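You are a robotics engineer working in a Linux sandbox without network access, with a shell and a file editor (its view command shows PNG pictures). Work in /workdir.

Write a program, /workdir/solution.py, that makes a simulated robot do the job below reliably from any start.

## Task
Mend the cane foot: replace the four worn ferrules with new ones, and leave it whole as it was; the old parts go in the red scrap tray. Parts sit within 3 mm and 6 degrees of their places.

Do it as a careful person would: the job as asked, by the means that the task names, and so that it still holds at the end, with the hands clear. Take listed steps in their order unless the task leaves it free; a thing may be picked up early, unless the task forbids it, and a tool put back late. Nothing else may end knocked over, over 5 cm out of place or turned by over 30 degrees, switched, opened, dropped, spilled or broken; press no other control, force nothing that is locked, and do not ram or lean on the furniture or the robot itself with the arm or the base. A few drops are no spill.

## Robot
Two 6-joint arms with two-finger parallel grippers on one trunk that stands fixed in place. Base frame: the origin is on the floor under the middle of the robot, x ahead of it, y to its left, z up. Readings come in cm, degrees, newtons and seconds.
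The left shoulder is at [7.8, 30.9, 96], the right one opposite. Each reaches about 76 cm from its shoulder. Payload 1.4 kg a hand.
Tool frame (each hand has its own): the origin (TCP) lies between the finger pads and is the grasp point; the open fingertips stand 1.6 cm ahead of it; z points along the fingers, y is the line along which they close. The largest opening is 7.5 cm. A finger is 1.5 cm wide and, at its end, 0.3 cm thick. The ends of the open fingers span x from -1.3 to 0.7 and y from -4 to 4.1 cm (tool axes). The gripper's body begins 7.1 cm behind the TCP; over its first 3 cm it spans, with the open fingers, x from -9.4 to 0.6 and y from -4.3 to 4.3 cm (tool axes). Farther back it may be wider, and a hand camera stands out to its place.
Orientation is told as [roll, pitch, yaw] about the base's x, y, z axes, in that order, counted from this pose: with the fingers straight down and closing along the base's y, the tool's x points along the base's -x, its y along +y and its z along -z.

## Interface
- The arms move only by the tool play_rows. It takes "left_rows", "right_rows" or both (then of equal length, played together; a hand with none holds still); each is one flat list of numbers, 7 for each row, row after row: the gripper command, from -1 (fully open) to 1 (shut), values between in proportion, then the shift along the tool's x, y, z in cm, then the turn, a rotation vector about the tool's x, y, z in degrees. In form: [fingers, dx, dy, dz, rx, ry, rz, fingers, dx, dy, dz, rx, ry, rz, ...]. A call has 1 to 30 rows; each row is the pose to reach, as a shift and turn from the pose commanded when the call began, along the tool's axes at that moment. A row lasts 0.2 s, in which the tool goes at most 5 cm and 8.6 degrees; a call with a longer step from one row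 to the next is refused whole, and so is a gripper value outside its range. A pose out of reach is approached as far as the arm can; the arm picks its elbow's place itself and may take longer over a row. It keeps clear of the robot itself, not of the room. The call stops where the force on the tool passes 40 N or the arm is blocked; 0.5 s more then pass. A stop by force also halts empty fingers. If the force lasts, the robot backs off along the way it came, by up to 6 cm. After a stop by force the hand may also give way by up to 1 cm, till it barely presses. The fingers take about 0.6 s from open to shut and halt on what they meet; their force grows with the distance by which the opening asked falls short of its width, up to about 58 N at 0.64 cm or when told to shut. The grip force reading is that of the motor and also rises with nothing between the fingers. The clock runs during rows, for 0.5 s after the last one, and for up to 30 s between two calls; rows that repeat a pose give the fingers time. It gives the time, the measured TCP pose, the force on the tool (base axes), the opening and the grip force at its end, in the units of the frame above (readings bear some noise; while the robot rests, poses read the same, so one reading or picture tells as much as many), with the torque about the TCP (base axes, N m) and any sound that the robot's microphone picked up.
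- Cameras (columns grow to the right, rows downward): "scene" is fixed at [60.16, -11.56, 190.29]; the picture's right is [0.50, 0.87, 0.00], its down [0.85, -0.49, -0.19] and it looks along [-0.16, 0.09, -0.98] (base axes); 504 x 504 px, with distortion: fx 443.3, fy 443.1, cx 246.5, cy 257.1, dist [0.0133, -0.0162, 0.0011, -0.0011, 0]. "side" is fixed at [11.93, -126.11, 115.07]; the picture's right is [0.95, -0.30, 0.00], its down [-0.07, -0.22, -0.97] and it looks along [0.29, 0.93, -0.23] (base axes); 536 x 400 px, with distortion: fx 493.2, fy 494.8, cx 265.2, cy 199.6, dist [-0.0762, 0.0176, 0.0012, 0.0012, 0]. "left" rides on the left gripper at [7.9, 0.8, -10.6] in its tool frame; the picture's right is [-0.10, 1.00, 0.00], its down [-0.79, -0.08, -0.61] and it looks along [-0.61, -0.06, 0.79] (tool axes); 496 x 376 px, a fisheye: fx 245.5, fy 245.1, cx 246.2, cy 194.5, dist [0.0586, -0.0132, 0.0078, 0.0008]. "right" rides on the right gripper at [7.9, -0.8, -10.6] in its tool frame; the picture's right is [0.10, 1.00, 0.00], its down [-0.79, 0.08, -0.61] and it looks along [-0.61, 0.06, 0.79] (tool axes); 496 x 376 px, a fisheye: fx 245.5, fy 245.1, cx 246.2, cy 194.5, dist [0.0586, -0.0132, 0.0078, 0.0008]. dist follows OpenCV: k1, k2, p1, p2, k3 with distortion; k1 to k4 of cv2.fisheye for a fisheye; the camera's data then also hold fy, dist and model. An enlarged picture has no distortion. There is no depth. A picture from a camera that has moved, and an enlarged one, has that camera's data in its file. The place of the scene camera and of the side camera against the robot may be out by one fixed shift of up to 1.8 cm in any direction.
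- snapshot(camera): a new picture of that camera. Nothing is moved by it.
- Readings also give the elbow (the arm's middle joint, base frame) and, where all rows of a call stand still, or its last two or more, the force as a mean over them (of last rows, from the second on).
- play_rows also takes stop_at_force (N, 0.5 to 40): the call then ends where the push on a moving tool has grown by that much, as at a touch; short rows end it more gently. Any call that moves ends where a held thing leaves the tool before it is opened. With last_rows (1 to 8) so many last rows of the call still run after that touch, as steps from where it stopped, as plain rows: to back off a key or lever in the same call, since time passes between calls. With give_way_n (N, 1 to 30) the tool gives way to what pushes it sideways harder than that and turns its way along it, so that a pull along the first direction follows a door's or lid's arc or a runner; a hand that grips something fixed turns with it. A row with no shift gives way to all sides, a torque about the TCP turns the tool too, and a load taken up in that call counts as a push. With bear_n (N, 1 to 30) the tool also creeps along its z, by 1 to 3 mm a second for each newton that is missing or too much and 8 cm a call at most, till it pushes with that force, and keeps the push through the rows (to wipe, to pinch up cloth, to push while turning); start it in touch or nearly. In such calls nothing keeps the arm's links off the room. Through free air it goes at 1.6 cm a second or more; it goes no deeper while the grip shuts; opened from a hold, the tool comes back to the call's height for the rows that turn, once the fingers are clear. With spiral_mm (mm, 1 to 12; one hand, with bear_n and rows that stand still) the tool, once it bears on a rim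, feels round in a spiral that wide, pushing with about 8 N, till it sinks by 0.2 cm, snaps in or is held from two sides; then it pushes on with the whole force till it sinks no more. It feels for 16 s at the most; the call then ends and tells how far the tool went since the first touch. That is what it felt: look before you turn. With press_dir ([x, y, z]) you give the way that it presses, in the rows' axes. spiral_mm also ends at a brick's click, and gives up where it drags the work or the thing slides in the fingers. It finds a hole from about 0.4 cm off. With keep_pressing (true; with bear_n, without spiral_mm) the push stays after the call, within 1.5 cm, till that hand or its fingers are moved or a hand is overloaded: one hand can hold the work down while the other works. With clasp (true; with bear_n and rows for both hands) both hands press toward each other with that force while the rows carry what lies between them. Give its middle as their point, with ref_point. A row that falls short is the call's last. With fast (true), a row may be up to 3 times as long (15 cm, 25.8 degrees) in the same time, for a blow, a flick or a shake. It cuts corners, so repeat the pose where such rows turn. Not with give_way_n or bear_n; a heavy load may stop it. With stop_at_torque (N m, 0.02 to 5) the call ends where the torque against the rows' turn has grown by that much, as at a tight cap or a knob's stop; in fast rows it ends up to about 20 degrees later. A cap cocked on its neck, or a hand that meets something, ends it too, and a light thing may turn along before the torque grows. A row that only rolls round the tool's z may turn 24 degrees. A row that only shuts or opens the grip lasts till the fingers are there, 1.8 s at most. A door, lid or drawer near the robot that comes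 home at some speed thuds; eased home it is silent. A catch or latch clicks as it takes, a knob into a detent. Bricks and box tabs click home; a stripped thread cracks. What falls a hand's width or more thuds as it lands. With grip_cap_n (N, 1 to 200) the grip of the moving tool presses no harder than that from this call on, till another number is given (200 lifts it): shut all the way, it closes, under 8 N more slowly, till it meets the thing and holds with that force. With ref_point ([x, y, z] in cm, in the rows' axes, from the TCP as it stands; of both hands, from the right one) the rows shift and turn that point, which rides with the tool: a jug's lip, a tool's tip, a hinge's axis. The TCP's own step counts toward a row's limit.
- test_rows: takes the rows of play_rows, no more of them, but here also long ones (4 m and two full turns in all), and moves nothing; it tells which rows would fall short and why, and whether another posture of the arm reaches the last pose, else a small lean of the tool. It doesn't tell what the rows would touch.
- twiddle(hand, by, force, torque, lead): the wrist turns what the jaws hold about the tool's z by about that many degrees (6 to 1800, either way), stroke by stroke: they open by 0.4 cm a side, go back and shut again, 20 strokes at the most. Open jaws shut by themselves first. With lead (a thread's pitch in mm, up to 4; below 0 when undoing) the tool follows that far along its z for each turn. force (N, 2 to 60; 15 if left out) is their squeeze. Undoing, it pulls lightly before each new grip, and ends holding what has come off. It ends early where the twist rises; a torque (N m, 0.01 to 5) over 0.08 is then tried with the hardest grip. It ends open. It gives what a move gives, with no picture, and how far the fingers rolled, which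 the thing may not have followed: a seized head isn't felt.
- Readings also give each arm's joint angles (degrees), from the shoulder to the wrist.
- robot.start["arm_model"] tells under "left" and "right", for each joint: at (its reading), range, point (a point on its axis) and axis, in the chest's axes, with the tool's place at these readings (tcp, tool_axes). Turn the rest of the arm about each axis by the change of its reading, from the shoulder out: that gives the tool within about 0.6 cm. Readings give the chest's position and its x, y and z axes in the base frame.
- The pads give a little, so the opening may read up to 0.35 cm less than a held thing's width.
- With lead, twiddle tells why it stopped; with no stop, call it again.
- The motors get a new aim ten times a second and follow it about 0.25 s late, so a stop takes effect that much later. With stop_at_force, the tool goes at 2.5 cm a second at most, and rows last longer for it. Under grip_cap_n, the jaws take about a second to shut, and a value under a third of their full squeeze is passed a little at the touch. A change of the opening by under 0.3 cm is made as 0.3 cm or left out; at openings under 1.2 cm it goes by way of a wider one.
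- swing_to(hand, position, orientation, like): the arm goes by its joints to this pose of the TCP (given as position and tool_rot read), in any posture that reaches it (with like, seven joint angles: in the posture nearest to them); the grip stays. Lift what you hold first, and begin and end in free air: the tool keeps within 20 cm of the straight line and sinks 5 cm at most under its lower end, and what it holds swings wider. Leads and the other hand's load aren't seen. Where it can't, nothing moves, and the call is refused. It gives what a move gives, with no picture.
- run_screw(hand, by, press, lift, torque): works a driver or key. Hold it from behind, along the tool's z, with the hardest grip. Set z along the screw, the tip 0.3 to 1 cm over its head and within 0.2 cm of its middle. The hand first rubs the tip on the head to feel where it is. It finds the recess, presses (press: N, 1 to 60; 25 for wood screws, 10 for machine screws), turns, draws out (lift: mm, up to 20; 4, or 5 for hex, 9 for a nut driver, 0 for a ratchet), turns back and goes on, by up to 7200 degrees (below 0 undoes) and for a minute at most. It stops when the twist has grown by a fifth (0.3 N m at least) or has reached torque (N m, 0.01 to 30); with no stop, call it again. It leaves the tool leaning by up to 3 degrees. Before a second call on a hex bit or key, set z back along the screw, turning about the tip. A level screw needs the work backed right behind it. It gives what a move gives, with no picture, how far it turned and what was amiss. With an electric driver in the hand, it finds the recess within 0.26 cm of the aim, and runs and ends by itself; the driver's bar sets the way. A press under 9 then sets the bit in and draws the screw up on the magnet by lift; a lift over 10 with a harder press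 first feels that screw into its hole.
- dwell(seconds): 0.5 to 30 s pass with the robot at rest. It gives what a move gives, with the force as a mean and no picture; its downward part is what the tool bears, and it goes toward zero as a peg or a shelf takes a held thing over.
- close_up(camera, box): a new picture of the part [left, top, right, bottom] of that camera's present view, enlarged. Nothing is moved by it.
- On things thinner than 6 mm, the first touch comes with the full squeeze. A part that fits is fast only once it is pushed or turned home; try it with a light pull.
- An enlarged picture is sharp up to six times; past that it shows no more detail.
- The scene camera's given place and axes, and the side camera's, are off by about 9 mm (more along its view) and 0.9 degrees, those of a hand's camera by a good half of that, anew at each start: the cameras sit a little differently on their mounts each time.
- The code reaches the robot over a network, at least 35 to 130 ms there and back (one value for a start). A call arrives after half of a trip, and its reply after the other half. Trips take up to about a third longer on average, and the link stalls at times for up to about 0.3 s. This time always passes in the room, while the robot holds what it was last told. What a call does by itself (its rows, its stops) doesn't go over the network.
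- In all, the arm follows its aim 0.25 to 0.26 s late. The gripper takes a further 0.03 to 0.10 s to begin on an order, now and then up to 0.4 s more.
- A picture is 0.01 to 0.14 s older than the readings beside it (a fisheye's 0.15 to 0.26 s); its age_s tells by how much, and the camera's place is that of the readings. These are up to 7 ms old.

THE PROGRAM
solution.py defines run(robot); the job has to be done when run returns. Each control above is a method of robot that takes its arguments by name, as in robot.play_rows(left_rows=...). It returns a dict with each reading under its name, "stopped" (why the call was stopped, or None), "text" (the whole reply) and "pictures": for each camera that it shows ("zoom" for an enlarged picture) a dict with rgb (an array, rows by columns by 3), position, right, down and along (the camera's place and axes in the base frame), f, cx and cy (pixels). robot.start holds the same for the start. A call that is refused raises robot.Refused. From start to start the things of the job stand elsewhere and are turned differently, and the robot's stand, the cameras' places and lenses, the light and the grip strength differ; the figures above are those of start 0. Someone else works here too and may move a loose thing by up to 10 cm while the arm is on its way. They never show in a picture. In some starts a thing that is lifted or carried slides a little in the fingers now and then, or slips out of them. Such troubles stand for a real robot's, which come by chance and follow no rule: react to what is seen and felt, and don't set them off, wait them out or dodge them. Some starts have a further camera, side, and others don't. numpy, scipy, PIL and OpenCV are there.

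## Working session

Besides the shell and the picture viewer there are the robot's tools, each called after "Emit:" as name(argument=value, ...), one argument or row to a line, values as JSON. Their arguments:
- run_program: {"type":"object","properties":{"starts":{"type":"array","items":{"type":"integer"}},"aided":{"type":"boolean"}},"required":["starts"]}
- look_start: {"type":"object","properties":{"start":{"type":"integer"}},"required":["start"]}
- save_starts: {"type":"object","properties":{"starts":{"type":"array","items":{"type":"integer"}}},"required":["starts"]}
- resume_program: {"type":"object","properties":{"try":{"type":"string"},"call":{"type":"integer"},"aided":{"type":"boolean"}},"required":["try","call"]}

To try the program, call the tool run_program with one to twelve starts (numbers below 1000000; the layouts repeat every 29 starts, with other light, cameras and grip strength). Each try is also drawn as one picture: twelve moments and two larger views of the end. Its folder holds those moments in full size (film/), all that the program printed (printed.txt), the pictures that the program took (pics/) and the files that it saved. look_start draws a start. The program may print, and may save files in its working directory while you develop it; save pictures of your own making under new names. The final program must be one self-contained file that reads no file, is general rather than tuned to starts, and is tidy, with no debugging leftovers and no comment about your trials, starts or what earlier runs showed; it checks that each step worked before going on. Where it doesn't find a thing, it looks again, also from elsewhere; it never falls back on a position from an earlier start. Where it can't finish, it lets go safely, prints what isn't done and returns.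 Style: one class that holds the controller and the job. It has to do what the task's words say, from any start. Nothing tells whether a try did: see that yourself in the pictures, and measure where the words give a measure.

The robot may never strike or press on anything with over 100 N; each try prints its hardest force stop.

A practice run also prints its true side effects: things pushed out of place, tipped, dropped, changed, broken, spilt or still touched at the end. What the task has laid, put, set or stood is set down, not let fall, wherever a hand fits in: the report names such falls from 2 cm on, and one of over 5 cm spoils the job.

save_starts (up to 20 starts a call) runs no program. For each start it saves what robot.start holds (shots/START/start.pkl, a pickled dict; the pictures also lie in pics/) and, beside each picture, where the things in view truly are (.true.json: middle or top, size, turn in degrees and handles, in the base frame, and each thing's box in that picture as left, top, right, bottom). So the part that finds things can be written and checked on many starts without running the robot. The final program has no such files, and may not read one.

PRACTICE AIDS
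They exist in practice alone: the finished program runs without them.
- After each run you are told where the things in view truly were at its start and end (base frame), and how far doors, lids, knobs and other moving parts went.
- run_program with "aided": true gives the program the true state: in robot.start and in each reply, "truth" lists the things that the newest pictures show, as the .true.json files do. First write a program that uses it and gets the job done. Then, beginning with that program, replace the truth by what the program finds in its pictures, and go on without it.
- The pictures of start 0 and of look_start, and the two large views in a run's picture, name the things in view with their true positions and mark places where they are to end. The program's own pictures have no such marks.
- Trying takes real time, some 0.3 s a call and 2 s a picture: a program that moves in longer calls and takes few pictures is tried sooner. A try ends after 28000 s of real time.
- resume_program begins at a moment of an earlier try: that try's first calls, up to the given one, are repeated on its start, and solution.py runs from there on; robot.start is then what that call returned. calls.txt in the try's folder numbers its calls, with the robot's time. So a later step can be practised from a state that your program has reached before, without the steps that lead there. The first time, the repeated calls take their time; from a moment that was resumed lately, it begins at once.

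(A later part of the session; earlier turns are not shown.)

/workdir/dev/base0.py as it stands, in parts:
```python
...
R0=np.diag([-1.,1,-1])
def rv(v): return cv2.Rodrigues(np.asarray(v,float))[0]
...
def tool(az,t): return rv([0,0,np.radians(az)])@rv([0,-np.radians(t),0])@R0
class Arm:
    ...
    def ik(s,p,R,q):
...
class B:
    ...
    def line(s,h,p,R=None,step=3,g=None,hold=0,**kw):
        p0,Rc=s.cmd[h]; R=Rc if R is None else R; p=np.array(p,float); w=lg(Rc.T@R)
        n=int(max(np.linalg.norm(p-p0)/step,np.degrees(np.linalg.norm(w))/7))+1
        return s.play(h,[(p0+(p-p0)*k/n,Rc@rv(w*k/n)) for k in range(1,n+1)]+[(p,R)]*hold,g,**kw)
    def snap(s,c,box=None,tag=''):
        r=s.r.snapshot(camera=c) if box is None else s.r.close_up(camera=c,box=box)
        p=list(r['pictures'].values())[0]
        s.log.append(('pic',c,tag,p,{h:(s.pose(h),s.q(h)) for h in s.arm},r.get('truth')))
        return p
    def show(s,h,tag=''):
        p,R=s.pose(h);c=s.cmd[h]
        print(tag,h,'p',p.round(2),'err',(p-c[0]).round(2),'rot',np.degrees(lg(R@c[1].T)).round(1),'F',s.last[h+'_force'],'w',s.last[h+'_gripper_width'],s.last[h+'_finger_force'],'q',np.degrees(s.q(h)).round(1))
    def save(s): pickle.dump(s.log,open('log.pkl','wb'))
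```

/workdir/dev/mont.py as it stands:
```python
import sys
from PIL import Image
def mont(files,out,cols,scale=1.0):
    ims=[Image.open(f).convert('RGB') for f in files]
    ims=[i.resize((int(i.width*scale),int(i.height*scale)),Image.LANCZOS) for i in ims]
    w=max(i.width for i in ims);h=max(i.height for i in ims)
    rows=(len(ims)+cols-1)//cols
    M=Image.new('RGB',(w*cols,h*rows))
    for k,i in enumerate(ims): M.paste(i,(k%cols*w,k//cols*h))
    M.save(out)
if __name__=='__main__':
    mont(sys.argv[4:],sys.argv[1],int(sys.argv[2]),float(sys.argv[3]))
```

View /workdir/dev/m1.png

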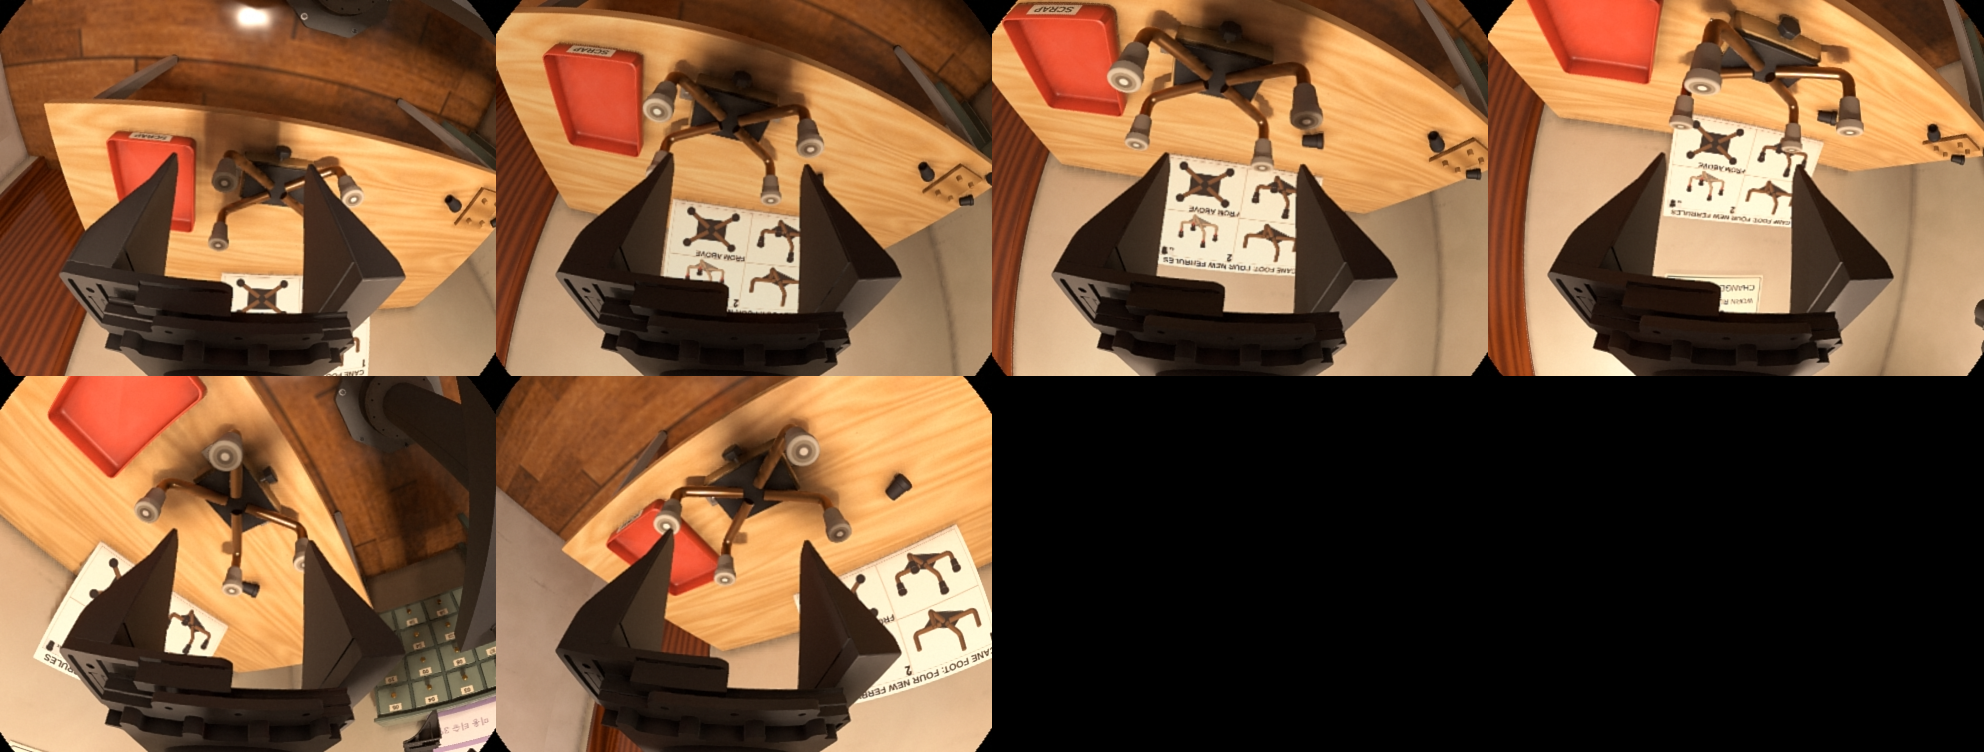

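View /workdir/dev/m2.png

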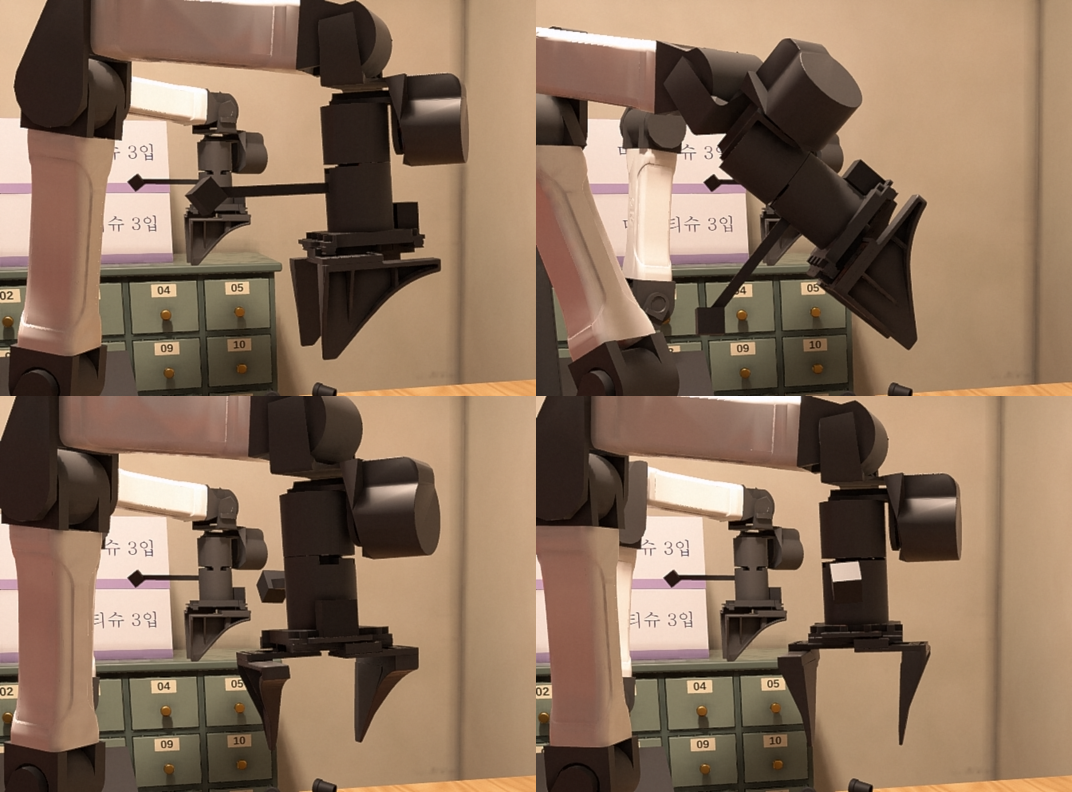

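```bash
cd /workdir; cat > dev/a1.py <<'E'
import pickle,numpy as np
import matplotlib; matplotlib.use('Agg')
E
python3 dev/a1.py; cat > dev/a1.py <<'E'
import pickle,numpy as np,sys
sys.path.insert(0,'dev')
from base0 import *
L=pickle.load(open('runs/004_start0/log.pkl','rb'))
st=pickle.load(open('shots/0/start.pkl','rb'))
a=Arm(st['arm_model']['right'],np.array(st['chest position']))
np.set_printoptions(suppress=True,linewidth=200)
n=0
for e in L:
    if e[0]=='play':
        r=e[3];q=np.radians(np.array(r['right_joint angles'])[a.k])
        p=np.array(r['right_position']);R=Rot.from_euler('xyz',r['right_tool_rot'],degrees=True).as_matrix()@R0
        qm=a.ik(p,R,q);qc=a.ik(*e[2],q)
        n+=1
        if n<42 or 66<n<90: print(n,(e[2][0]).round(2),p,'dq',np.degrees(qm-qc).round(2),r['right_force'], r['t'])
E
python3 dev/a1.py
```

```text
1 [ 33. -30. 100.] [ 32.29 -30.11  99.77] dq [-0.18 -0.79  1.6   0.08 -0.09 -0.68] [-6.1, 0.5, -2.6] 2.2
2 [ 36. -24.  98.] [ 35.9  -24.17  97.76] dq [-0.48  1.   -0.64  1.04 -0.48 -0.44] [5.6, 0.1, 2.3] 3.8
3 [ 38. -22.  96.] [ 37.77 -22.22  95.58] dq [-0.51  0.97 -0.56  1.35 -0.62 -0.51] [5.8, 0.5, 2.1] 5.3
4 [ 36. -30.  95.] [ 35.85 -30.13  94.54] dq [ 0.25  0.78 -0.22  0.66  1.25  1.03] [3.2, 0.1, 2.7] 6.8
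5 [ 36. -16.  95.] [ 35.75 -15.92  94.67] dq [-0.12 -0.9   1.62 -1.66 -1.3  -1.11] [-3.1, -5.1, -1.6] 8.6
6 [ 40. -30.  99.] [ 39.84 -29.92  98.99] dq [ 0.31 -0.93  1.23 -1.01  0.53  1.09] [-7.2, 0.3, -3.9] 11.7
7 [ 40. -20.  99.] [ 39.95 -20.03  99.16] dq [-0.19 -0.8   0.72 -0.73 -0.47 -0.79] [-4.2, -2.3, -2.4] 15.2
8 [ 40.  -31.5  92. ] [ 39.87 -31.64  91.67] dq [-0.33  0.66 -0.59  1.23 -0.09  0.27] [4.7, 0.6, 0.7] 18.1
9 [ 34. -23.  93.] [ 34.65 -22.9   93.54] dq [-0.99  0.41 -0.57 -1.39 -1.56 -1.26] [4.3, 0.7, 1.5] 19.7
10 [ 35. -30. 100.] [ 34.85 -30.07  99.69] dq [ 0.22 -0.98  1.62 -1.33  0.77  0.55] [-3.4, 1.1, -4.1] 21.5
11 [ 35.1 -30.  100. ] [ 34.86 -29.99  99.59] dq [ 0.1  -0.76  1.48 -0.91  0.19  0.23] [-2.4, 2.7, -4.3] 22.3
12 [ 35.2 -30.  100. ] [ 34.92 -29.99  99.61] dq [ 0.09 -0.76  1.39 -0.72  0.19  0.23] [-4.7, 2.0, -3.8] 23.0
13 [ 35.3 -30.  100. ] [ 35.07 -30.01  99.78] dq [ 0.04 -0.72  1.03 -0.51  0.16  0.18] [-3.1, 1.9, -3.3] 23.8
14 [ 35.4 -30.  100. ] [ 35.23 -29.99  99.69] dq [ 0.09 -0.32  0.84 -0.42  0.19  0.22] [-4.7, 1.5, -4.0] 24.6
15 [ 35.5 -30.  100. ] [ 35.24 -30.    99.7 ] dq [ 0.07 -0.61  1.05 -0.43  0.17  0.2 ] [-4.3, 1.3, -3.4] 25.4
16 [ 35.6 -30.  100. ] [ 35.26 -29.99  99.66] dq [ 0.09 -0.72  1.16 -0.34  0.19  0.22] [-3.9, 0.7, -3.4] 26.2
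17 [ 35.7 -30.  100. ] [ 35.49 -29.97  99.69] dq [ 0.14 -0.24  0.7  -0.16  0.22  0.26] [-3.6, -0.7, -3.5] 26.9
18 [ 35.8 -30.  100. ] [ 35.56 -29.98  99.75] dq [ 0.11 -0.3   0.61 -0.    0.2   0.24] [-3.9, 1.9, -3.2] 27.9
19 [ 35.7 -30.  100. ] [ 35.56 -29.97  99.76] dq [ 0.14 -0.07  0.44 -0.07  0.22  0.26] [-2.8, 1.5, -2.9] 28.7
20 [ 35.6 -30.  100. ] [ 35.56 -29.98  99.76] dq [ 0.11  0.07  0.4  -0.27  0.2   0.24] [-1.6, 0.7, -3.2] 29.5
21 [ 35.5 -30.  100. ] [ 35.57 -29.97  99.77] dq [ 0.14  0.33  0.22 -0.35  0.22  0.26] [0.2, 0.3, -2.4] 30.3
22 [ 35.4 -30.  100. ] [ 35.56 -29.98  99.77] dq [ 0.11  0.53  0.1  -0.43  0.2   0.24] [2.3, 0.4, -1.7] 31.0
23 [ 35.3 -30.  100. ] [ 35.56 -29.95  99.78] dq [ 0.19  0.76 -0.07 -0.5   0.25  0.3 ] [2.8, 0.5, -1.2] 31.8
24 [ 35.2 -30.  100. ] [ 35.48 -29.98  99.92] dq [ 0.11  0.64 -0.21 -0.43  0.2   0.24] [2.1, -0.7, -0.1] 32.6
25 [ 35.1 -30.  100. ] [ 35.5  -29.95  99.94] dq [ 0.19  0.75 -0.22 -0.72  0.25  0.3 ] [3.9, 0.5, 0.0] 33.4
26 [ 35. -30. 100.] [ 35.48 -30.02 100.01] dq [ 0.01  0.85 -0.39 -0.76  0.14  0.16] [3.9, 0.7, 0.3] 34.2
27 [ 34.9 -30.  100. ] [ 35.48 -30.02 100.01] dq [ 0.05  1.08 -0.53 -0.86  0.23  0.27] [3.9, 0.5, 1.0] 34.9
28 [ 34.8 -30.  100. ] [ 35.4  -30.01 100.13] dq [ 0.08  1.05 -0.73 -0.72  0.24  0.29] [4.6, 1.1, 0.7] 35.7
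29 [ 34.7 -30.  100. ] [ 35.28 -29.98 100.23] dq [ 0.12  0.93 -0.83 -0.6   0.21  0.24] [3.5, 0.2, 1.4] 36.5
30 [ 34.6 -30.  100. ] [ 35.14 -29.97 100.32] dq [ 0.11  0.58 -0.68 -0.71  0.14  0.16] [3.8, 0.7, 2.1] 37.3
31 [ 34.5 -30.  100. ] [ 35.04 -30.   100.37] dq [ 0.07  0.59 -0.79 -0.6   0.18  0.2 ] [4.7, 0.8, 2.5] 38.0
32 [ 34.4 -30.  100. ] [ 35.   -30.02 100.4 ] dq [ 0.05  0.65 -0.84 -0.71  0.23  0.26] [2.8, 1.0, 3.2] 38.8
33 [ 34.5 -30.  100. ] [ 34.96 -30.01 100.32] dq [ 0.08  0.49 -0.66 -0.52  0.25  0.28] [3.2, 2.0, 2.5] 39.6
34 [ 34.6 -30.  100. ] [ 34.96 -30.02 100.31] dq [ 0.05  0.25 -0.51 -0.45  0.23  0.26] [2.4, 0.5, 2.4] 40.4
35 [ 34.7 -30.  100. ] [ 34.96 -30.01 100.31] dq [ 0.08  0.02 -0.38 -0.35  0.25  0.28] [-0.7, 0.3, 1.4] 41.2
36 [ 34.8 -30.  100. ] [ 34.96 -30.01 100.31] dq [ 0.08 -0.21 -0.24 -0.25  0.25  0.28] [-0.4, 0.3, 0.2] 42.0
37 [ 34.9 -30.  100. ] [ 34.96 -30.02 100.2 ] dq [ 0.05 -0.28 -0.05 -0.17  0.23  0.26] [-1.6, 0.5, -1.1] 42.7
38 [ 35. -30. 100.] [ 34.96 -30.02 100.19] dq [ 0.05 -0.51  0.11 -0.1   0.23  0.26] [-2.6, 1.0, -0.7] 43.5
39 [ 35.  -29.9 100. ] [ 34.97 -29.98 100.16] dq [-0.14 -0.32 -0.03  0.05  0.04  0.04] [-2.1, -0.6, -0.9] 44.3
40 [ 35.  -29.8 100. ] [ 35.   -29.91 100.13] dq [-0.26 -0.25 -0.   -0.05 -0.1  -0.12] [-0.7, 0.3, 0.2] 45.1
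41 [ 35.  -29.7 100. ] [ 35.   -29.9  100.13] dq [-0.53 -0.25 -0.   -0.05 -0.34 -0.4 ] [-2.0, 0.0, 0.2] 45.9
67 [ 35.  -30.  100.1] [ 35.01 -30.14 100.1 ] dq [-0.51 -0.14  0.18 -0.23 -0.56 -0.54] [-1.9, -1.0, -1.4] 66.1
68 [ 35.  -30.  100.2] [ 35.02 -30.07 100.1 ] dq [-0.33 -0.13  0.4  -0.46 -0.44 -0.4 ] [-1.6, -2.0, -2.7] 66.9
69 [ 35.  -30.  100.3] [ 35.03 -30.07 100.1 ] dq [-0.33 -0.12  0.62 -0.69 -0.44 -0.4 ] [-1.8, -1.8, -1.4] 67.7
70 [ 35.  -30.  100.4] [ 35.03 -30.05 100.11] dq [-0.28 -0.14  0.84 -0.9  -0.41 -0.36] [-2.7, -1.5, -2.6] 68.5
71 [ 35.  -30.  100.5] [ 34.98 -30.01 100.09] dq [-0.25 -0.18  1.08 -1.01 -0.49 -0.34] [-3.0, -1.8, -4.1] 69.2
72 [ 35.  -30.  100.6] [ 34.96 -30.01 100.21] dq [-0.25 -0.22  1.07 -0.94 -0.49 -0.34] [-3.8, -1.9, -3.6] 70.0
73 [ 35.  -30.  100.7] [ 34.98 -30.02 100.38] dq [-0.27 -0.16  0.87 -0.8  -0.5  -0.36] [-2.9, -1.3, -4.1] 70.8
74 [ 35.  -30.  100.8] [ 34.91 -30.   100.37] dq [-0.22 -0.18  1.03 -0.76 -0.47 -0.32] [-3.2, -1.4, -3.8] 71.6
75 [ 35.  -30.  100.7] [ 34.9  -30.   100.37] dq [-0.22 -0.18  0.8  -0.52 -0.47 -0.32] [-3.8, -0.3, -5.0] 72.4
76 [ 35.  -30.  100.6] [ 34.91 -30.   100.38] dq [-0.22 -0.14  0.53 -0.29 -0.47 -0.32] [-1.7, -0.2, -2.1] 73.2
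77 [ 35.  -30.  100.5] [ 34.92 -30.   100.38] dq [-0.22 -0.11  0.29 -0.08 -0.47 -0.32] [-0.8, -0.9, -1.1] 73.9
78 [ 35.  -30.  100.4] [ 34.92 -29.99 100.38] dq [-0.19 -0.1   0.05  0.14 -0.45 -0.3 ] [-1.2, -1.3, 0.8] 74.7
79 [ 35.  -30.  100.3] [ 34.92 -29.99 100.37] dq [-0.19 -0.09 -0.16  0.34 -0.45 -0.3 ] [0.3, -1.6, 1.1] 75.5
80 [ 35.  -30.  100.2] [ 34.92 -29.99 100.37] dq [-0.19 -0.08 -0.39  0.56 -0.45 -0.3 ] [0.4, -1.6, 1.6] 76.3
81 [ 35.  -30.  100.1] [ 34.92 -29.98 100.36] dq [-0.17 -0.07 -0.6   0.76 -0.43 -0.28] [0.7, -2.2, 1.7] 77.0
82 [ 35. -30. 100.] [ 34.93 -29.98 100.35] dq [-0.17 -0.04 -0.82  0.96 -0.44 -0.28] [0.7, -1.2, 2.9] 77.8
83 [ 35.  -30.   99.9] [ 34.94 -30.   100.32] dq [-0.22 -0.01 -1.    1.11 -0.47 -0.32] [0.6, -1.9, 4.0] 78.6
84 [ 35.  -30.   99.8] [ 34.97 -30.   100.3 ] dq [-0.22 -0.02 -1.12  1.15 -0.47 -0.32] [-0.8, -0.7, 3.0] 79.4
85 [ 35.  -30.   99.7] [ 34.98 -29.98 100.2 ] dq [-0.17 -0.01 -1.13  1.14 -0.44 -0.28] [0.5, -1.5, 2.4] 80.2
86 [ 35.  -30.   99.6] [ 34.98 -30.01 100.08] dq [-0.25  0.08 -1.18  1.21 -0.49 -0.34] [0.4, -0.1, 2.5] 80.9
87 [ 35.  -30.   99.5] [ 34.98 -29.98  99.96] dq [-0.17 -0.02 -1.04  1.05 -0.44 -0.28] [0.1, -0.4, 2.3] 81.7
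88 [ 35.  -30.   99.4] [ 34.96 -30.01  99.87] dq [-0.25 -0.07 -1.03  1.1  -0.49 -0.34] [-0.4, -0.4, 3.7] 82.5
89 [ 35.  -30.   99.5] [ 34.96 -30.02  99.87] dq [-0.24 -0.07 -0.8   0.87 -0.42 -0.26] [0.5, -0.6, 3.1] 83.3Traceback (most recent call last):
  File "/workdir/dev/a1.py", line 2, in <module>
    import matplotlib; matplotlib.use('Agg')
    ^^^^^^^^^^^^^^^^^
ModuleNotFoundError: No module named 'matplotlib'
```

```bash
cd /workdir; cat > dev/cam0.py <<'E'
import numpy as np,cv2
class Cam:
    def __init__(s,p):
        s.rgb=p['rgb'];s.p=np.array(p['position'],float);R=np.array([p['right'],p['down'],p['along']]).T
        u,_,v=np.linalg.svd(R);s.R=u@v
        s.f=np.array([p['f'],p.get('fy',p['f'])]);s.c=np.array([p['cx'],p['cy']]);s.model=p.get('model');s.d=p.get('dist')
    def projc(s,X):
        X=np.asarray(X,float)
        if s.model=='fisheye':
            r=np.hypot(X[...,0],X[...,1])+1e-12;t=np.arctan2(r,X[...,2]);k=s.d
            td=t*(1+k[0]*t**2+k[1]*t**4+k[2]*t**6+k[3]*t**8)
            return X[...,:2]*(td/r)[...,None]*s.f+s.c
        x=X[...,0]/X[...,2];y=X[...,1]/X[...,2]
        if s.model=='radial':
            k1,k2,p1,p2,k3=s.d;r=x*x+y*y;g=1+k1*r+k2*r*r+k3*r**3
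            x,y=x*g+2*p1*x*y+p2*(r+2*x*x),y*g+p1*(r+2*y*y)+2*p2*x*y
        return np.stack([x,y],-1)*s.f+s.c
    def proj(s,X): return s.projc((np.asarray(X,float)-s.p)@s.R)
E
cat > dev/a2.py <<'E'
import pickle,numpy as np,sys
sys.path.insert(0,'dev')
from base0 import *
from cam0 import *
from scipy.optimize import least_squares
np.set_printoptions(suppress=True,linewidth=200)
L=pickle.load(open('runs/004_start0/log.pkl','rb'))
P=np.array([(42.5,-31.5,86.4),(42.5,-14.5,86.4),(54.5,-31.5,86.4),(54.5,-14.5,86.4)])
pics=[e for e in L if e[0]=='pic' and e[2]=='cane']
clicks={1:[(160,109),(316,146),None,(274,199)],2:[(134,79),(316,119),(145,139),(270,165)],3:[(215,87),(363,130),(194,123),(305,148)],4:[(226,79),None,(149,136),(232,213)],5:[(306,74),(344,156),(172,148),(229,203)]}
for i,e in enumerate(pics):
    c=Cam(e[3]);print(i,c.proj(P).round(0).tolist())
    if i not in clicks: continue
    k=[j for j in range(4) if clicks[i][j]];uv=[]
    g=cv2.cvtColor(c.rgb,cv2.COLOR_RGB2GRAY).astype(float)
    for j in k:
        u,v=clicks[i][j]
        for it in range(3):
            ui,vi=int(round(u)),int(round(v))
            w=g[vi-4:vi+5,ui-4:ui+5];w=np.clip(w-(w.max()*.6+w.min()*.4),0,None);yy,xx=np.mgrid[-4:5,-4:5];w=w*(xx*xx+yy*yy<18)
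            u,v=ui+(w*xx).sum()/w.sum(),vi+(w*yy).sum()/w.sum()
        uv.append((u,v))
    (tp,tR),q=e[4]['right']
    def res(x):
        r=rv(x[3:]);cp=tp+x[:3]+r@(c.p-tp);cR=r@c.R
        return (c.projc((P[k]-cp)@cR)-uv).ravel()
    s=least_squares(res,np.zeros(6));print('   dTCP',s.x[:3].round(2),'rot',np.degrees(s.x[3:]).round(1),'tool',(tR.T@s.x[:3]).round(2),np.degrees(tR.T@s.x[3:]).round(1),'res',np.abs(s.fun).max().round(2))
E
python3 dev/a2.py
```

```text
0 [[226.0, 193.0], [354.0, 204.0], [222.0, 255.0], [327.0, 260.0]]
1 [[163.0, 121.0], [317.0, 154.0], [163.0, 187.0], [278.0, 206.0]]
   dTCP [0.05 0.37 0.11] rot [-0.5 -2.8  1.5] tool [-0.14  0.35 -0.07] [ 0.4 -2.6 -1.8] res 0.0
2 [[132.0, 91.0], [317.0, 126.0], [146.0, 154.0], [273.0, 173.0]]
   dTCP [-0.28  0.31  0.17] rot [-1.1 -3.8  1.4] tool [ 0.09  0.36 -0.26] [ 0.7 -3.5 -2.1] res 0.79
3 [[207.0, 96.0], [355.0, 135.0], [185.0, 134.0], [296.0, 153.0]]
   dTCP [-0.46  0.13  0.65] rot [-2.1 -2.4 -2.7] tool [-0.23  0.28 -0.73] [ 3.9 -1.6 -0.3] res 0.36
4 [[107.0, 106.0], [278.0, 102.0], [156.0, 136.0], [275.0, 139.0]]
   dTCP [  6.22 -15.6    7.68] rot [-8.  42.  58.8] tool [-11.43 -14.43   1.46] [-35.6  40.9 -48.5] res 0.0
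5 [[217.0, 96.0], [299.0, 196.0], [140.0, 153.0], [228.0, 225.0]]/workdir/dev/a2.py:21: RuntimeWarning: invalid value encountered in scalar divide
  u,v=ui+(w*xx).sum()/w.sum(),vi+(w*yy).sum()/w.sum()
Traceback (most recent call last):
  File "/workdir/dev/a2.py", line 19, in <module>
    ui,vi=int(round(u)),int(round(v))
              ~~~~~^^^
ValueError: cannot convert float NaN to integer
```

```bash
cd /workdir; cat > dev/e2.py <<'E'
def run(robot):
    b=B(robot)
    h='right'
    b.line(h,(33,-31.5,100),tool(0,50),hold=1)
    b.line(h,(39.5,-31.5,91),tool(0,55),hold=1)
    b.line(h,(39.5,-31.7,84.5),tool(0,55),hold=1); b.show(h); b.snap(h); b.snap(h,[190,90,290,190])
    b.line(h,(42.6,-31.7,84.0),tool(0,55),step=1,hold=1); b.show(h); b.snap(h,[190,100,310,220]); b.snap('side',[240,200,330,290]);b.snap('scene',[100,275,190,365])
    b.line(h,b.cmd[h][0],g=1,hold=4); b.show(h,'shut'); b.snap(h,[190,100,310,220])
    for i in range(16):
        r=b.line(h,b.cmd[h][0]+[0,0,.5],hold=1); b.show(h,'pull'); print(r['text'].split('\n')[-1] if 'sound' in r['text'] else '',[t for t in r['truth'] if t['name']=='worn ferrule'][2])
    b.snap(h);b.snap(h,[170,40,330,200]); b.snap('side',[230,190,330,290]);b.snap('scene',[100,275,190,365])
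    b.save()
E
cat dev/base0.py dev/e2.py > solution.py
```

```text
(no output)
```

Emit:
run_program(
  starts=[0],
  aided=true,
)

```text
start 0: the program ran to its end; ended at 25 s after 31 calls; force stops 0; side effects: quad worn is still touched; picture: runs/005_start0/film.png
truly, at the start (base frame, cm): new ferrule middle [47.9, 19.8, 75.4], turned 174.0 degrees; new ferrule middle [51.4, 45.6, 75.4], turned 38.0 degrees; new ferrule middle [41.2, 43.3, 75.4], turned 124.0 degrees; new ferrule middle [60.8, -2.0, 75.4], turned -102.0 degrees; worn ferrule middle [42.5, -14.5, 84.4], turned -90.0 degrees; worn ferrule middle [54.5, -14.5, 84.4], turned -90.0 degrees; worn ferrule middle [42.5, -31.5, 84.4], turned -90.0 degrees; worn ferrule middle [54.5, -31.5, 84.4], turned -90.0 degrees; red scrap tray top [53.0, -44.5, 74.4], turned -90.0 degrees; peg board middle [48.9, 34.3, 75.3], turned -91.0 degrees; scrap tray middle [53.0, -44.5, 75.7], turned -90.0 degrees
truly, at the end (base frame, cm): new ferrule middle [47.9, 19.8, 75.4], turned 174.0 degrees; new ferrule middle [51.4, 45.6, 75.4], turned 38.0 degrees; new ferrule middle [41.2, 43.3, 75.4], turned 124.0 degrees; new ferrule middle [60.8, -2.0, 75.4], turned -102.0 degrees; worn ferrule middle [42.5, -14.5, 84.4], turned -90.0 degrees; worn ferrule middle [54.5, -14.5, 84.4], turned -90.0 degrees; worn ferrule middle [42.8, -31.6, 92.1], turned -90.0 degrees; worn ferrule middle [54.5, -31.5, 84.4], turned -90.0 degrees; red scrap tray top [53.0, -44.5, 74.4], turned -90.0 degrees; scrap tray middle [53.0, -44.5, 75.7], turned -90.0 degrees; peg board middle [48.9, 34.3, 75.3], turned -91.0 degrees
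 [0.2 0.9 0.6] F [0.4, 0.0, -5.0] w 3.04 57.9 q [ -4.   -1.7 149.8 -22.   86.1  -2.5]
 {'name': 'worn ferrule', 'centre': [42.7, -31.6, 88.0], 'size': [3.2, 3.2, 4.0], 'yaw': -90.0, 'tilt': 3, 'foot_top_z': [85.9, 90.1]}
pull right p [ 42.24 -31.63  87.66] err [-0.36  0.07 -0.84] rot [0.2 0.9 0.5] F [-0.4, -0.3, -5.2] w 3.04 58.2 q [ -4.1  -2.5 148.8 -20.3  86.1  -2.5]
 {'name': 'worn ferrule', 'centre': [42.9, -31.6, 88.5], 'size': [3.2, 3.2, 4.0], 'yaw': -90.0, 'tilt': 3, 'foot_top_z': [86.5, 90.6]}
pull right p [ 42.05 -31.63  88.  ] err [-0.55  0.07 -1.  ] rot [0.3 1.1 0.6] F [-0.5, 0.7, -4.7] w 3.04 58.2 q [ -4.1  -3.6 148.7 -18.9  86.1  -2.5]
 {'name': 'worn ferrule', 'centre': [42.7, -31.6, 88.9], 'size': [3.2, 3.2, 4.0], 'yaw': -90.0, 'tilt': 3, 'foot_top_z': [86.8, 90.9]}
pull right p [ 42.11 -31.54  88.58] err [-0.49  0.16 -0.92] rot [0.2 1.  0.6] F [0.1, 0.2, -5.2] w 3.04 58.0 q [ -3.9  -4.7 147.9 -17.2  86.2  -2.5]
 {'name': 'worn ferrule', 'centre': [42.8, -31.6, 89.5], 'size': [3.2, 3.2, 4.0], 'yaw': -90.0, 'tilt': 3, 'foot_top_z': [87.4, 91.6]}
pull right p [ 42.18 -31.54  89.1 ] err [-0.42  0.16 -0.9 ] rot [0.2 0.9 0.6] F [0.0, -1.3, -5.0] w 3.04 58.5 q [ -3.8  -5.5 147.1 -15.6  86.3  -2.5]
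 {'name': 'worn ferrule', 'centre': [42.8, -31.6, 90.0], 'size': [3.2, 3.2, 4.0], 'yaw': -90.0, 'tilt': 3, 'foot_top_z': [87.9, 92.1]}
pull right p [ 42.17 -31.56  89.64] err [-0.43  0.14 -0.86] rot [0.2 1.  0.6] F [0.0, -0.4, -4.1] w 3.04 58.2 q [ -3.9  -6.5 146.5 -14.   86.3  -2.5]
 {'name': 'worn ferrule', 'centre': [42.8, -31.6, 90.5], 'size': [3.2, 3.2, 4.0], 'yaw': -90.0, 'tilt': 3, 'foot_top_z': [88.4, 92.6]}
pull right p [ 42.16 -31.58  90.17] err [-0.44  0.12 -0.83] rot [0.2 0.9 0.6] F [0.8, -0.7, -4.2] w 3.04 58.3 q [ -3.9  -7.4 145.8 -12.5  86.3  -2.5]
 {'name': 'worn ferrule', 'centre': [42.8, -31.6, 91.0], 'size': [3.2, 3.2, 4.0], 'yaw': -90.0, 'tilt': 3, 'foot_top_z': [89.0, 93.1]}
pull right p [ 42.14 -31.58  90.63] err [-0.46  0.12 -0.87] rot [0.2 1.  0.5] F [0.9, 0.4, -5.0] w 3.04 57.8 q [ -3.9  -8.2 145.1 -10.9  86.3  -2.5]
 {'name': 'worn ferrule', 'centre': [42.8, -31.6, 91.5], 'size': [3.2, 3.2, 4.0], 'yaw': -90.0, 'tilt': 3, 'foot_top_z': [89.4, 93.6]}
pull right p [ 42.2  -31.6   91.18] err [-0.4   0.1  -0.82] rot [0.2 0.9 0.5] F [-0.2, 0.1, -4.3] w 3.04 57.8 q [ -3.9  -8.9 144.3  -9.4  86.3  -2.5]
 {'name': 'worn ferrule', 'centre': [42.8, -31.6, 92.1], 'size': [3.2, 3.2, 4.0], 'yaw': -90.0, 'tilt': 3, 'foot_top_z': [90.0, 94.1]}
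```

```bash
cd /workdir; R=$(ls -d runs/* | tail -1); python3 dev/mont.py dev/m1.png 4 1 $(ls $R/pics/*.png | grep -v /000_); cat $R/printed.txt | cut -c1-220 | head -12
```

```text
 right p [ 39.38 -31.93  84.34] err [-0.12 -0.23 -0.16] rot [-0.2  0.7 -0. ] F [-1.2, 0.1, 3.2] w 7.49 0.0 q [ -4.8  -0.5 158.4 -32.1  86.2  -3. ]
 right p [ 41.84 -31.85  83.53] err [-0.76 -0.15 -0.47] rot [-0.1  1.1  0.2] F [-5.5, -0.6, 2.5] w 7.49 0.1 q [ -4.3   6.7 153.3 -33.8  86.3  -2.7]
shut right p [ 41.87 -31.53  83.5 ] err [-0.73  0.17 -0.5 ] rot [0.3 1.1 0.8] F [-5.5, 0.1, 3.2] w 3.04 58.3 q [ -4.    6.8 153.3 -33.9  85.9  -2.5]
pull right p [ 41.87 -31.56  83.51] err [-0.73  0.14 -0.99] rot [0.3 1.1 0.8] F [-0.8, 0.0, -4.7] w 3.04 58.2 q [ -4.1   6.8 153.3 -33.9  85.9  -2.5]
 {'name': 'worn ferrule', 'centre': [42.5, -31.5, 84.4], 'size': [3.2, 3.2, 4.0], 'yaw': -90.0, 'tilt': 0, 'foot_top_z': [82.4, 86.4]}
pull right p [ 41.86 -31.53  83.56] err [-0.74  0.17 -1.44] rot [0.4 1.7 0.8] F [5.0, 0.0, -10.4] w 3.04 57.7 q [ -4.    6.4 152.8 -32.5  85.9  -2.6]
 {'name': 'worn ferrule', 'centre': [42.5, -31.5, 84.4], 'size': [3.2, 3.2, 4.0], 'yaw': -90.0, 'tilt': 0, 'foot_top_z': [82.4, 86.4]}
pull right p [ 41.83 -31.49  83.61] err [-0.77  0.21 -1.89] rot [0.4 2.5 0.9] F [9.1, -1.2, -15.4] w 3.04 57.5 q [ -4.    6.1 152.  -30.5  85.9  -2.6]
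 {'name': 'worn ferrule', 'centre': [42.5, -31.5, 84.4], 'size': [3.2, 3.2, 4.0], 'yaw': -90.0, 'tilt': 0, 'foot_top_z': [82.4, 86.4]}
pull right p [ 41.79 -31.48  83.67] err [-0.81  0.22 -2.33] rot [0.5 3.3 0.8] F [12.9, -1.4, -21.0] w 3.04 58.1 q [ -4.    5.8 151.3 -28.7  85.9  -2.6]
 {'name': 'worn ferrule', 'centre': [42.5, -31.5, 84.4], 'size': [3.2, 3.2, 4.0], 'yaw': -90.0, 'tilt': 0, 'foot_top_z': [82.4, 86.4]}
pull right p [ 41.8  -31.54  85.38] err [-0.8   0.16 -1.12] rot [0.3 1.9 0.8] F [0.5, -0.6, -5.3] w 3.04 58.1 q [ -4.    1.6 151.1 -25.7  86.   -2.6]
```

View /workdir/dev/m1.png

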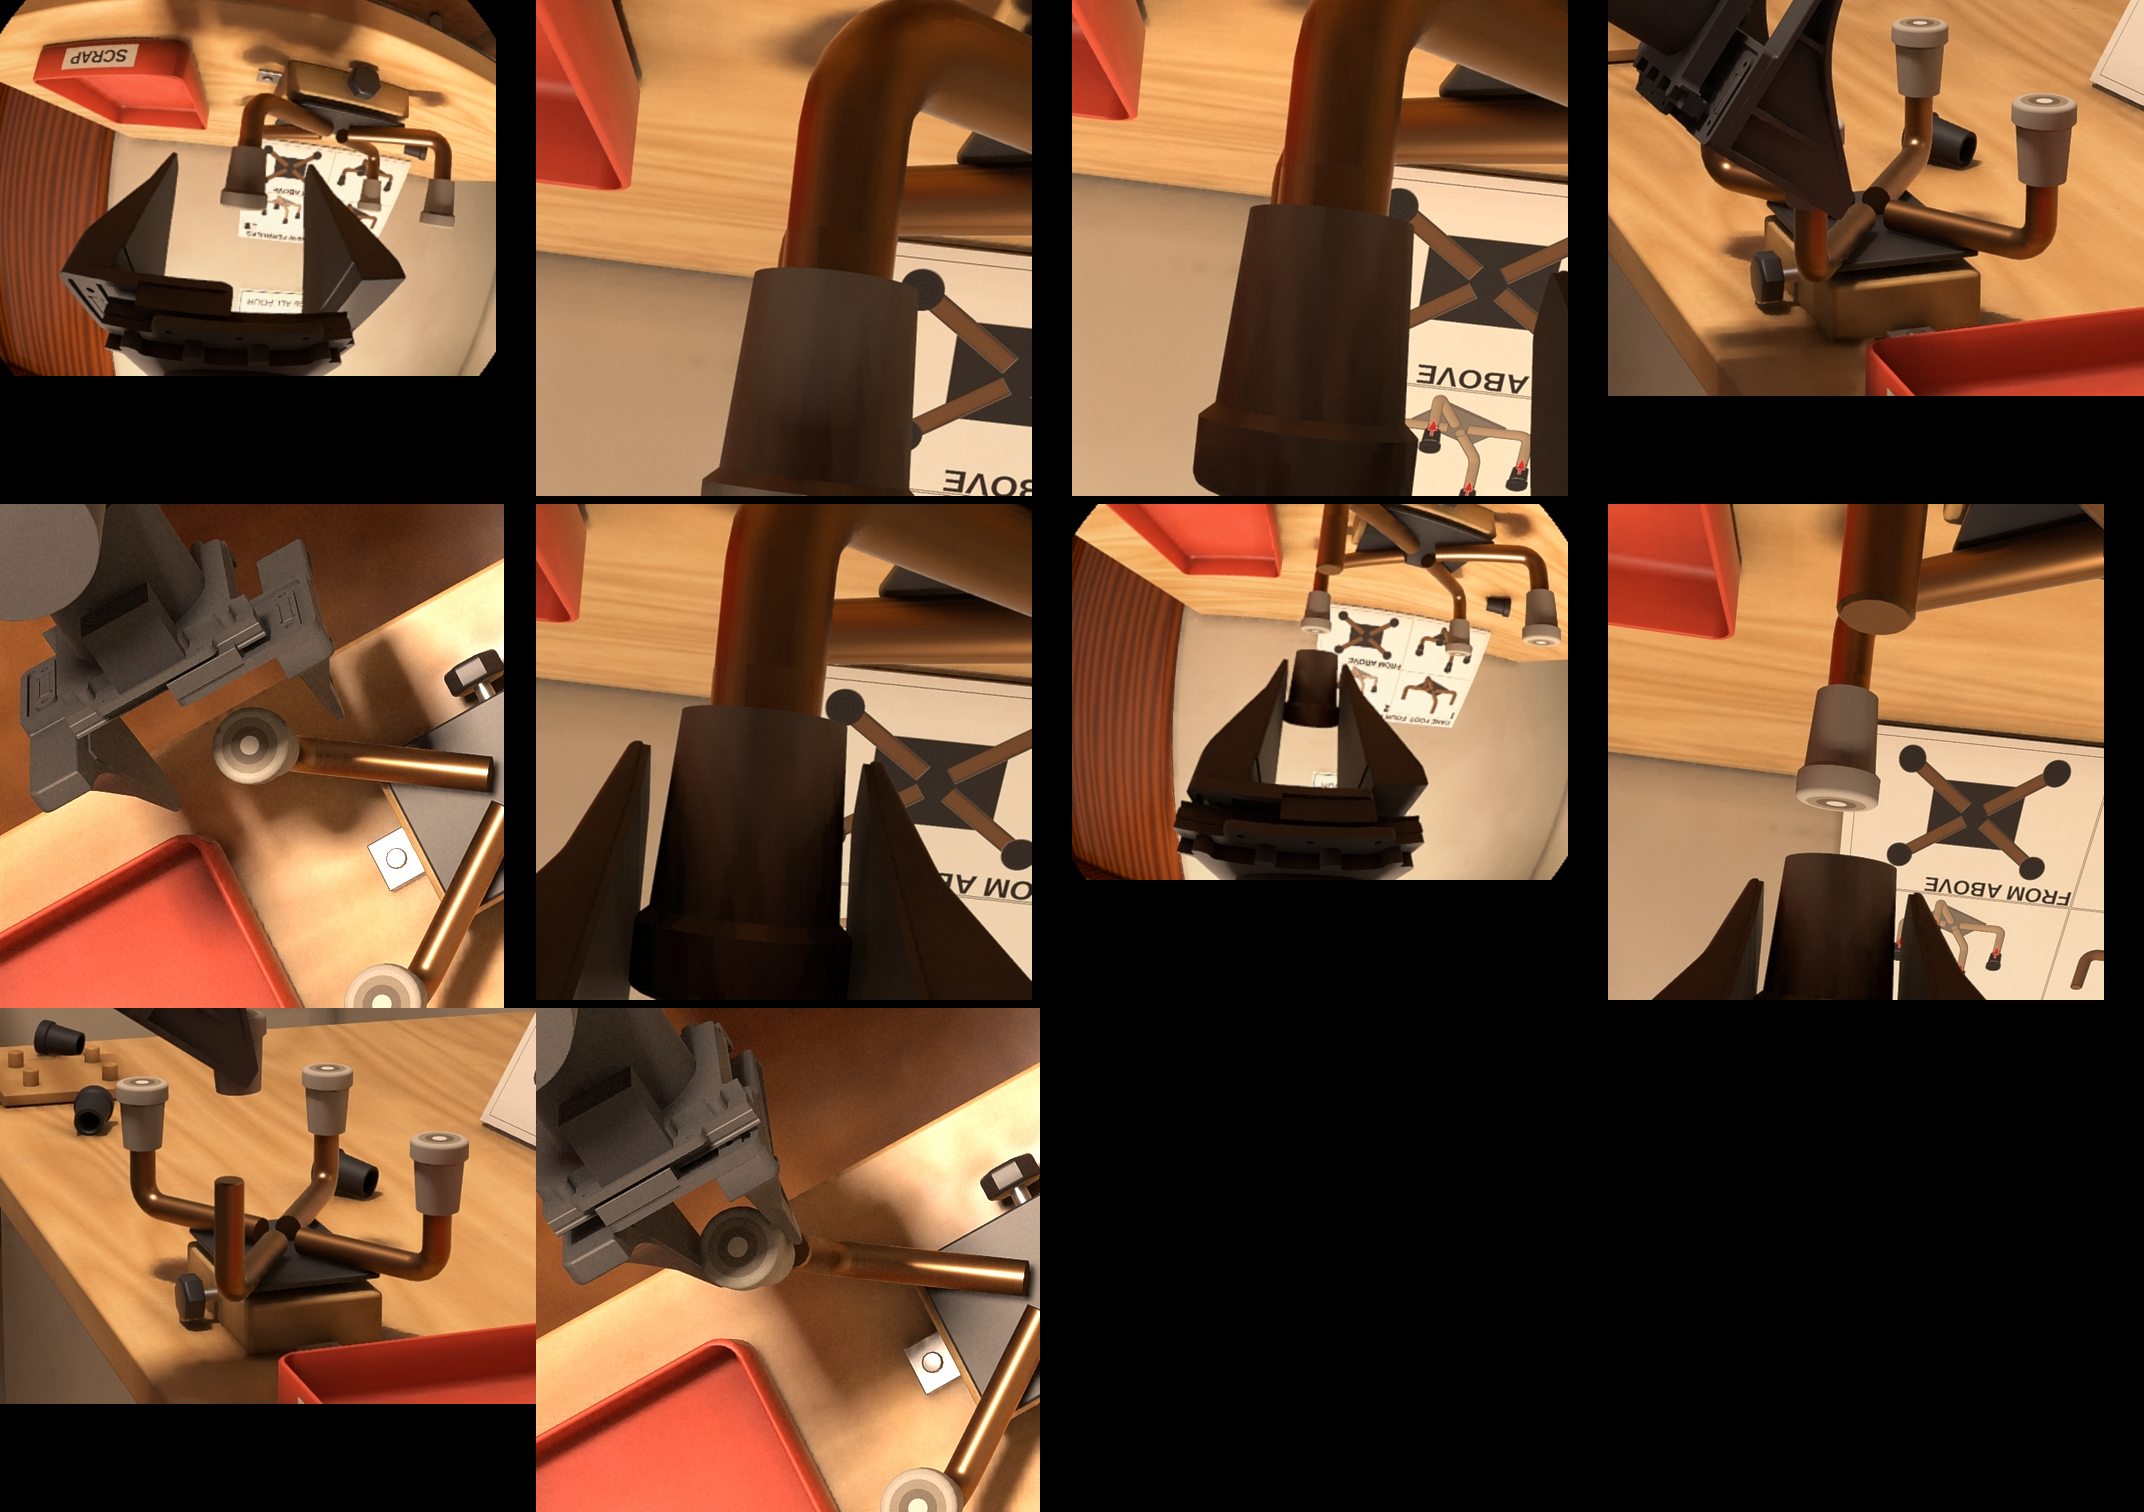

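```bash
cd /workdir; cat > dev/a3.py <<'E'
import pickle,numpy as np,sys,cv2
sys.path.insert(0,'dev')
from base0 import *
from cam0 import *
L=pickle.load(open('runs/005_start0/log.pkl','rb'))
pics=[e for e in L if e[0]=='pic']
for e in pics: print(e[1],{k:v for k,v in e[3].items() if k in('f','cx','cy')},e[3]['rgb'].shape)
a=pics[2][3]['rgb'][180:496,90:380]; a=cv2.resize((255*(a/255.)**.5).astype(np.uint8),None,fx=3,fy=3,interpolation=cv2.INTER_CUBIC)
b=pics[8][3]['rgb'][30:260,0:260]; b=cv2.resize((255*(b/255.)**.7).astype(np.uint8),None,fx=4,fy=4,interpolation=cv2.INTER_CUBIC)
M=np.zeros((a.shape[0],a.shape[1]+b.shape[1],3),np.uint8);M[:,:a.shape[1]]=a;M[:b.shape[0],a.shape[1]:]=b
cv2.imwrite('dev/m1.png',M[...,::-1])
E
python3 dev/a3.py
```

```text
right {'f': 245.5, 'cx': 246.2, 'cy': 194.5} (376, 496, 3)
right {'f': 1132.4, 'cx': 279.0, 'cy': 516.4} (496, 496, 3)
right {'f': 955.8, 'cx': 231.4, 'cy': 393.1} (496, 496, 3)
side {'f': 2169.8, 'cx': 180.6, 'cy': -1.9} (396, 536, 3)
scene {'f': 2486.5, 'cx': 819.9, 'cy': -100.3} (504, 504, 3)
right {'f': 955.8, 'cx': 231.4, 'cy': 393.1} (496, 496, 3)
right {'f': 245.5, 'cx': 246.2, 'cy': 194.5} (376, 496, 3)
right {'f': 651.2, 'cx': 235.3, 'cy': 480.6} (496, 496, 3)
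side {'f': 1952.8, 'cx': 209.2, 'cy': 37.8} (396, 536, 3)
scene {'f': 2486.5, 'cx': 819.9, 'cy': -100.3} (504, 504, 3)
```

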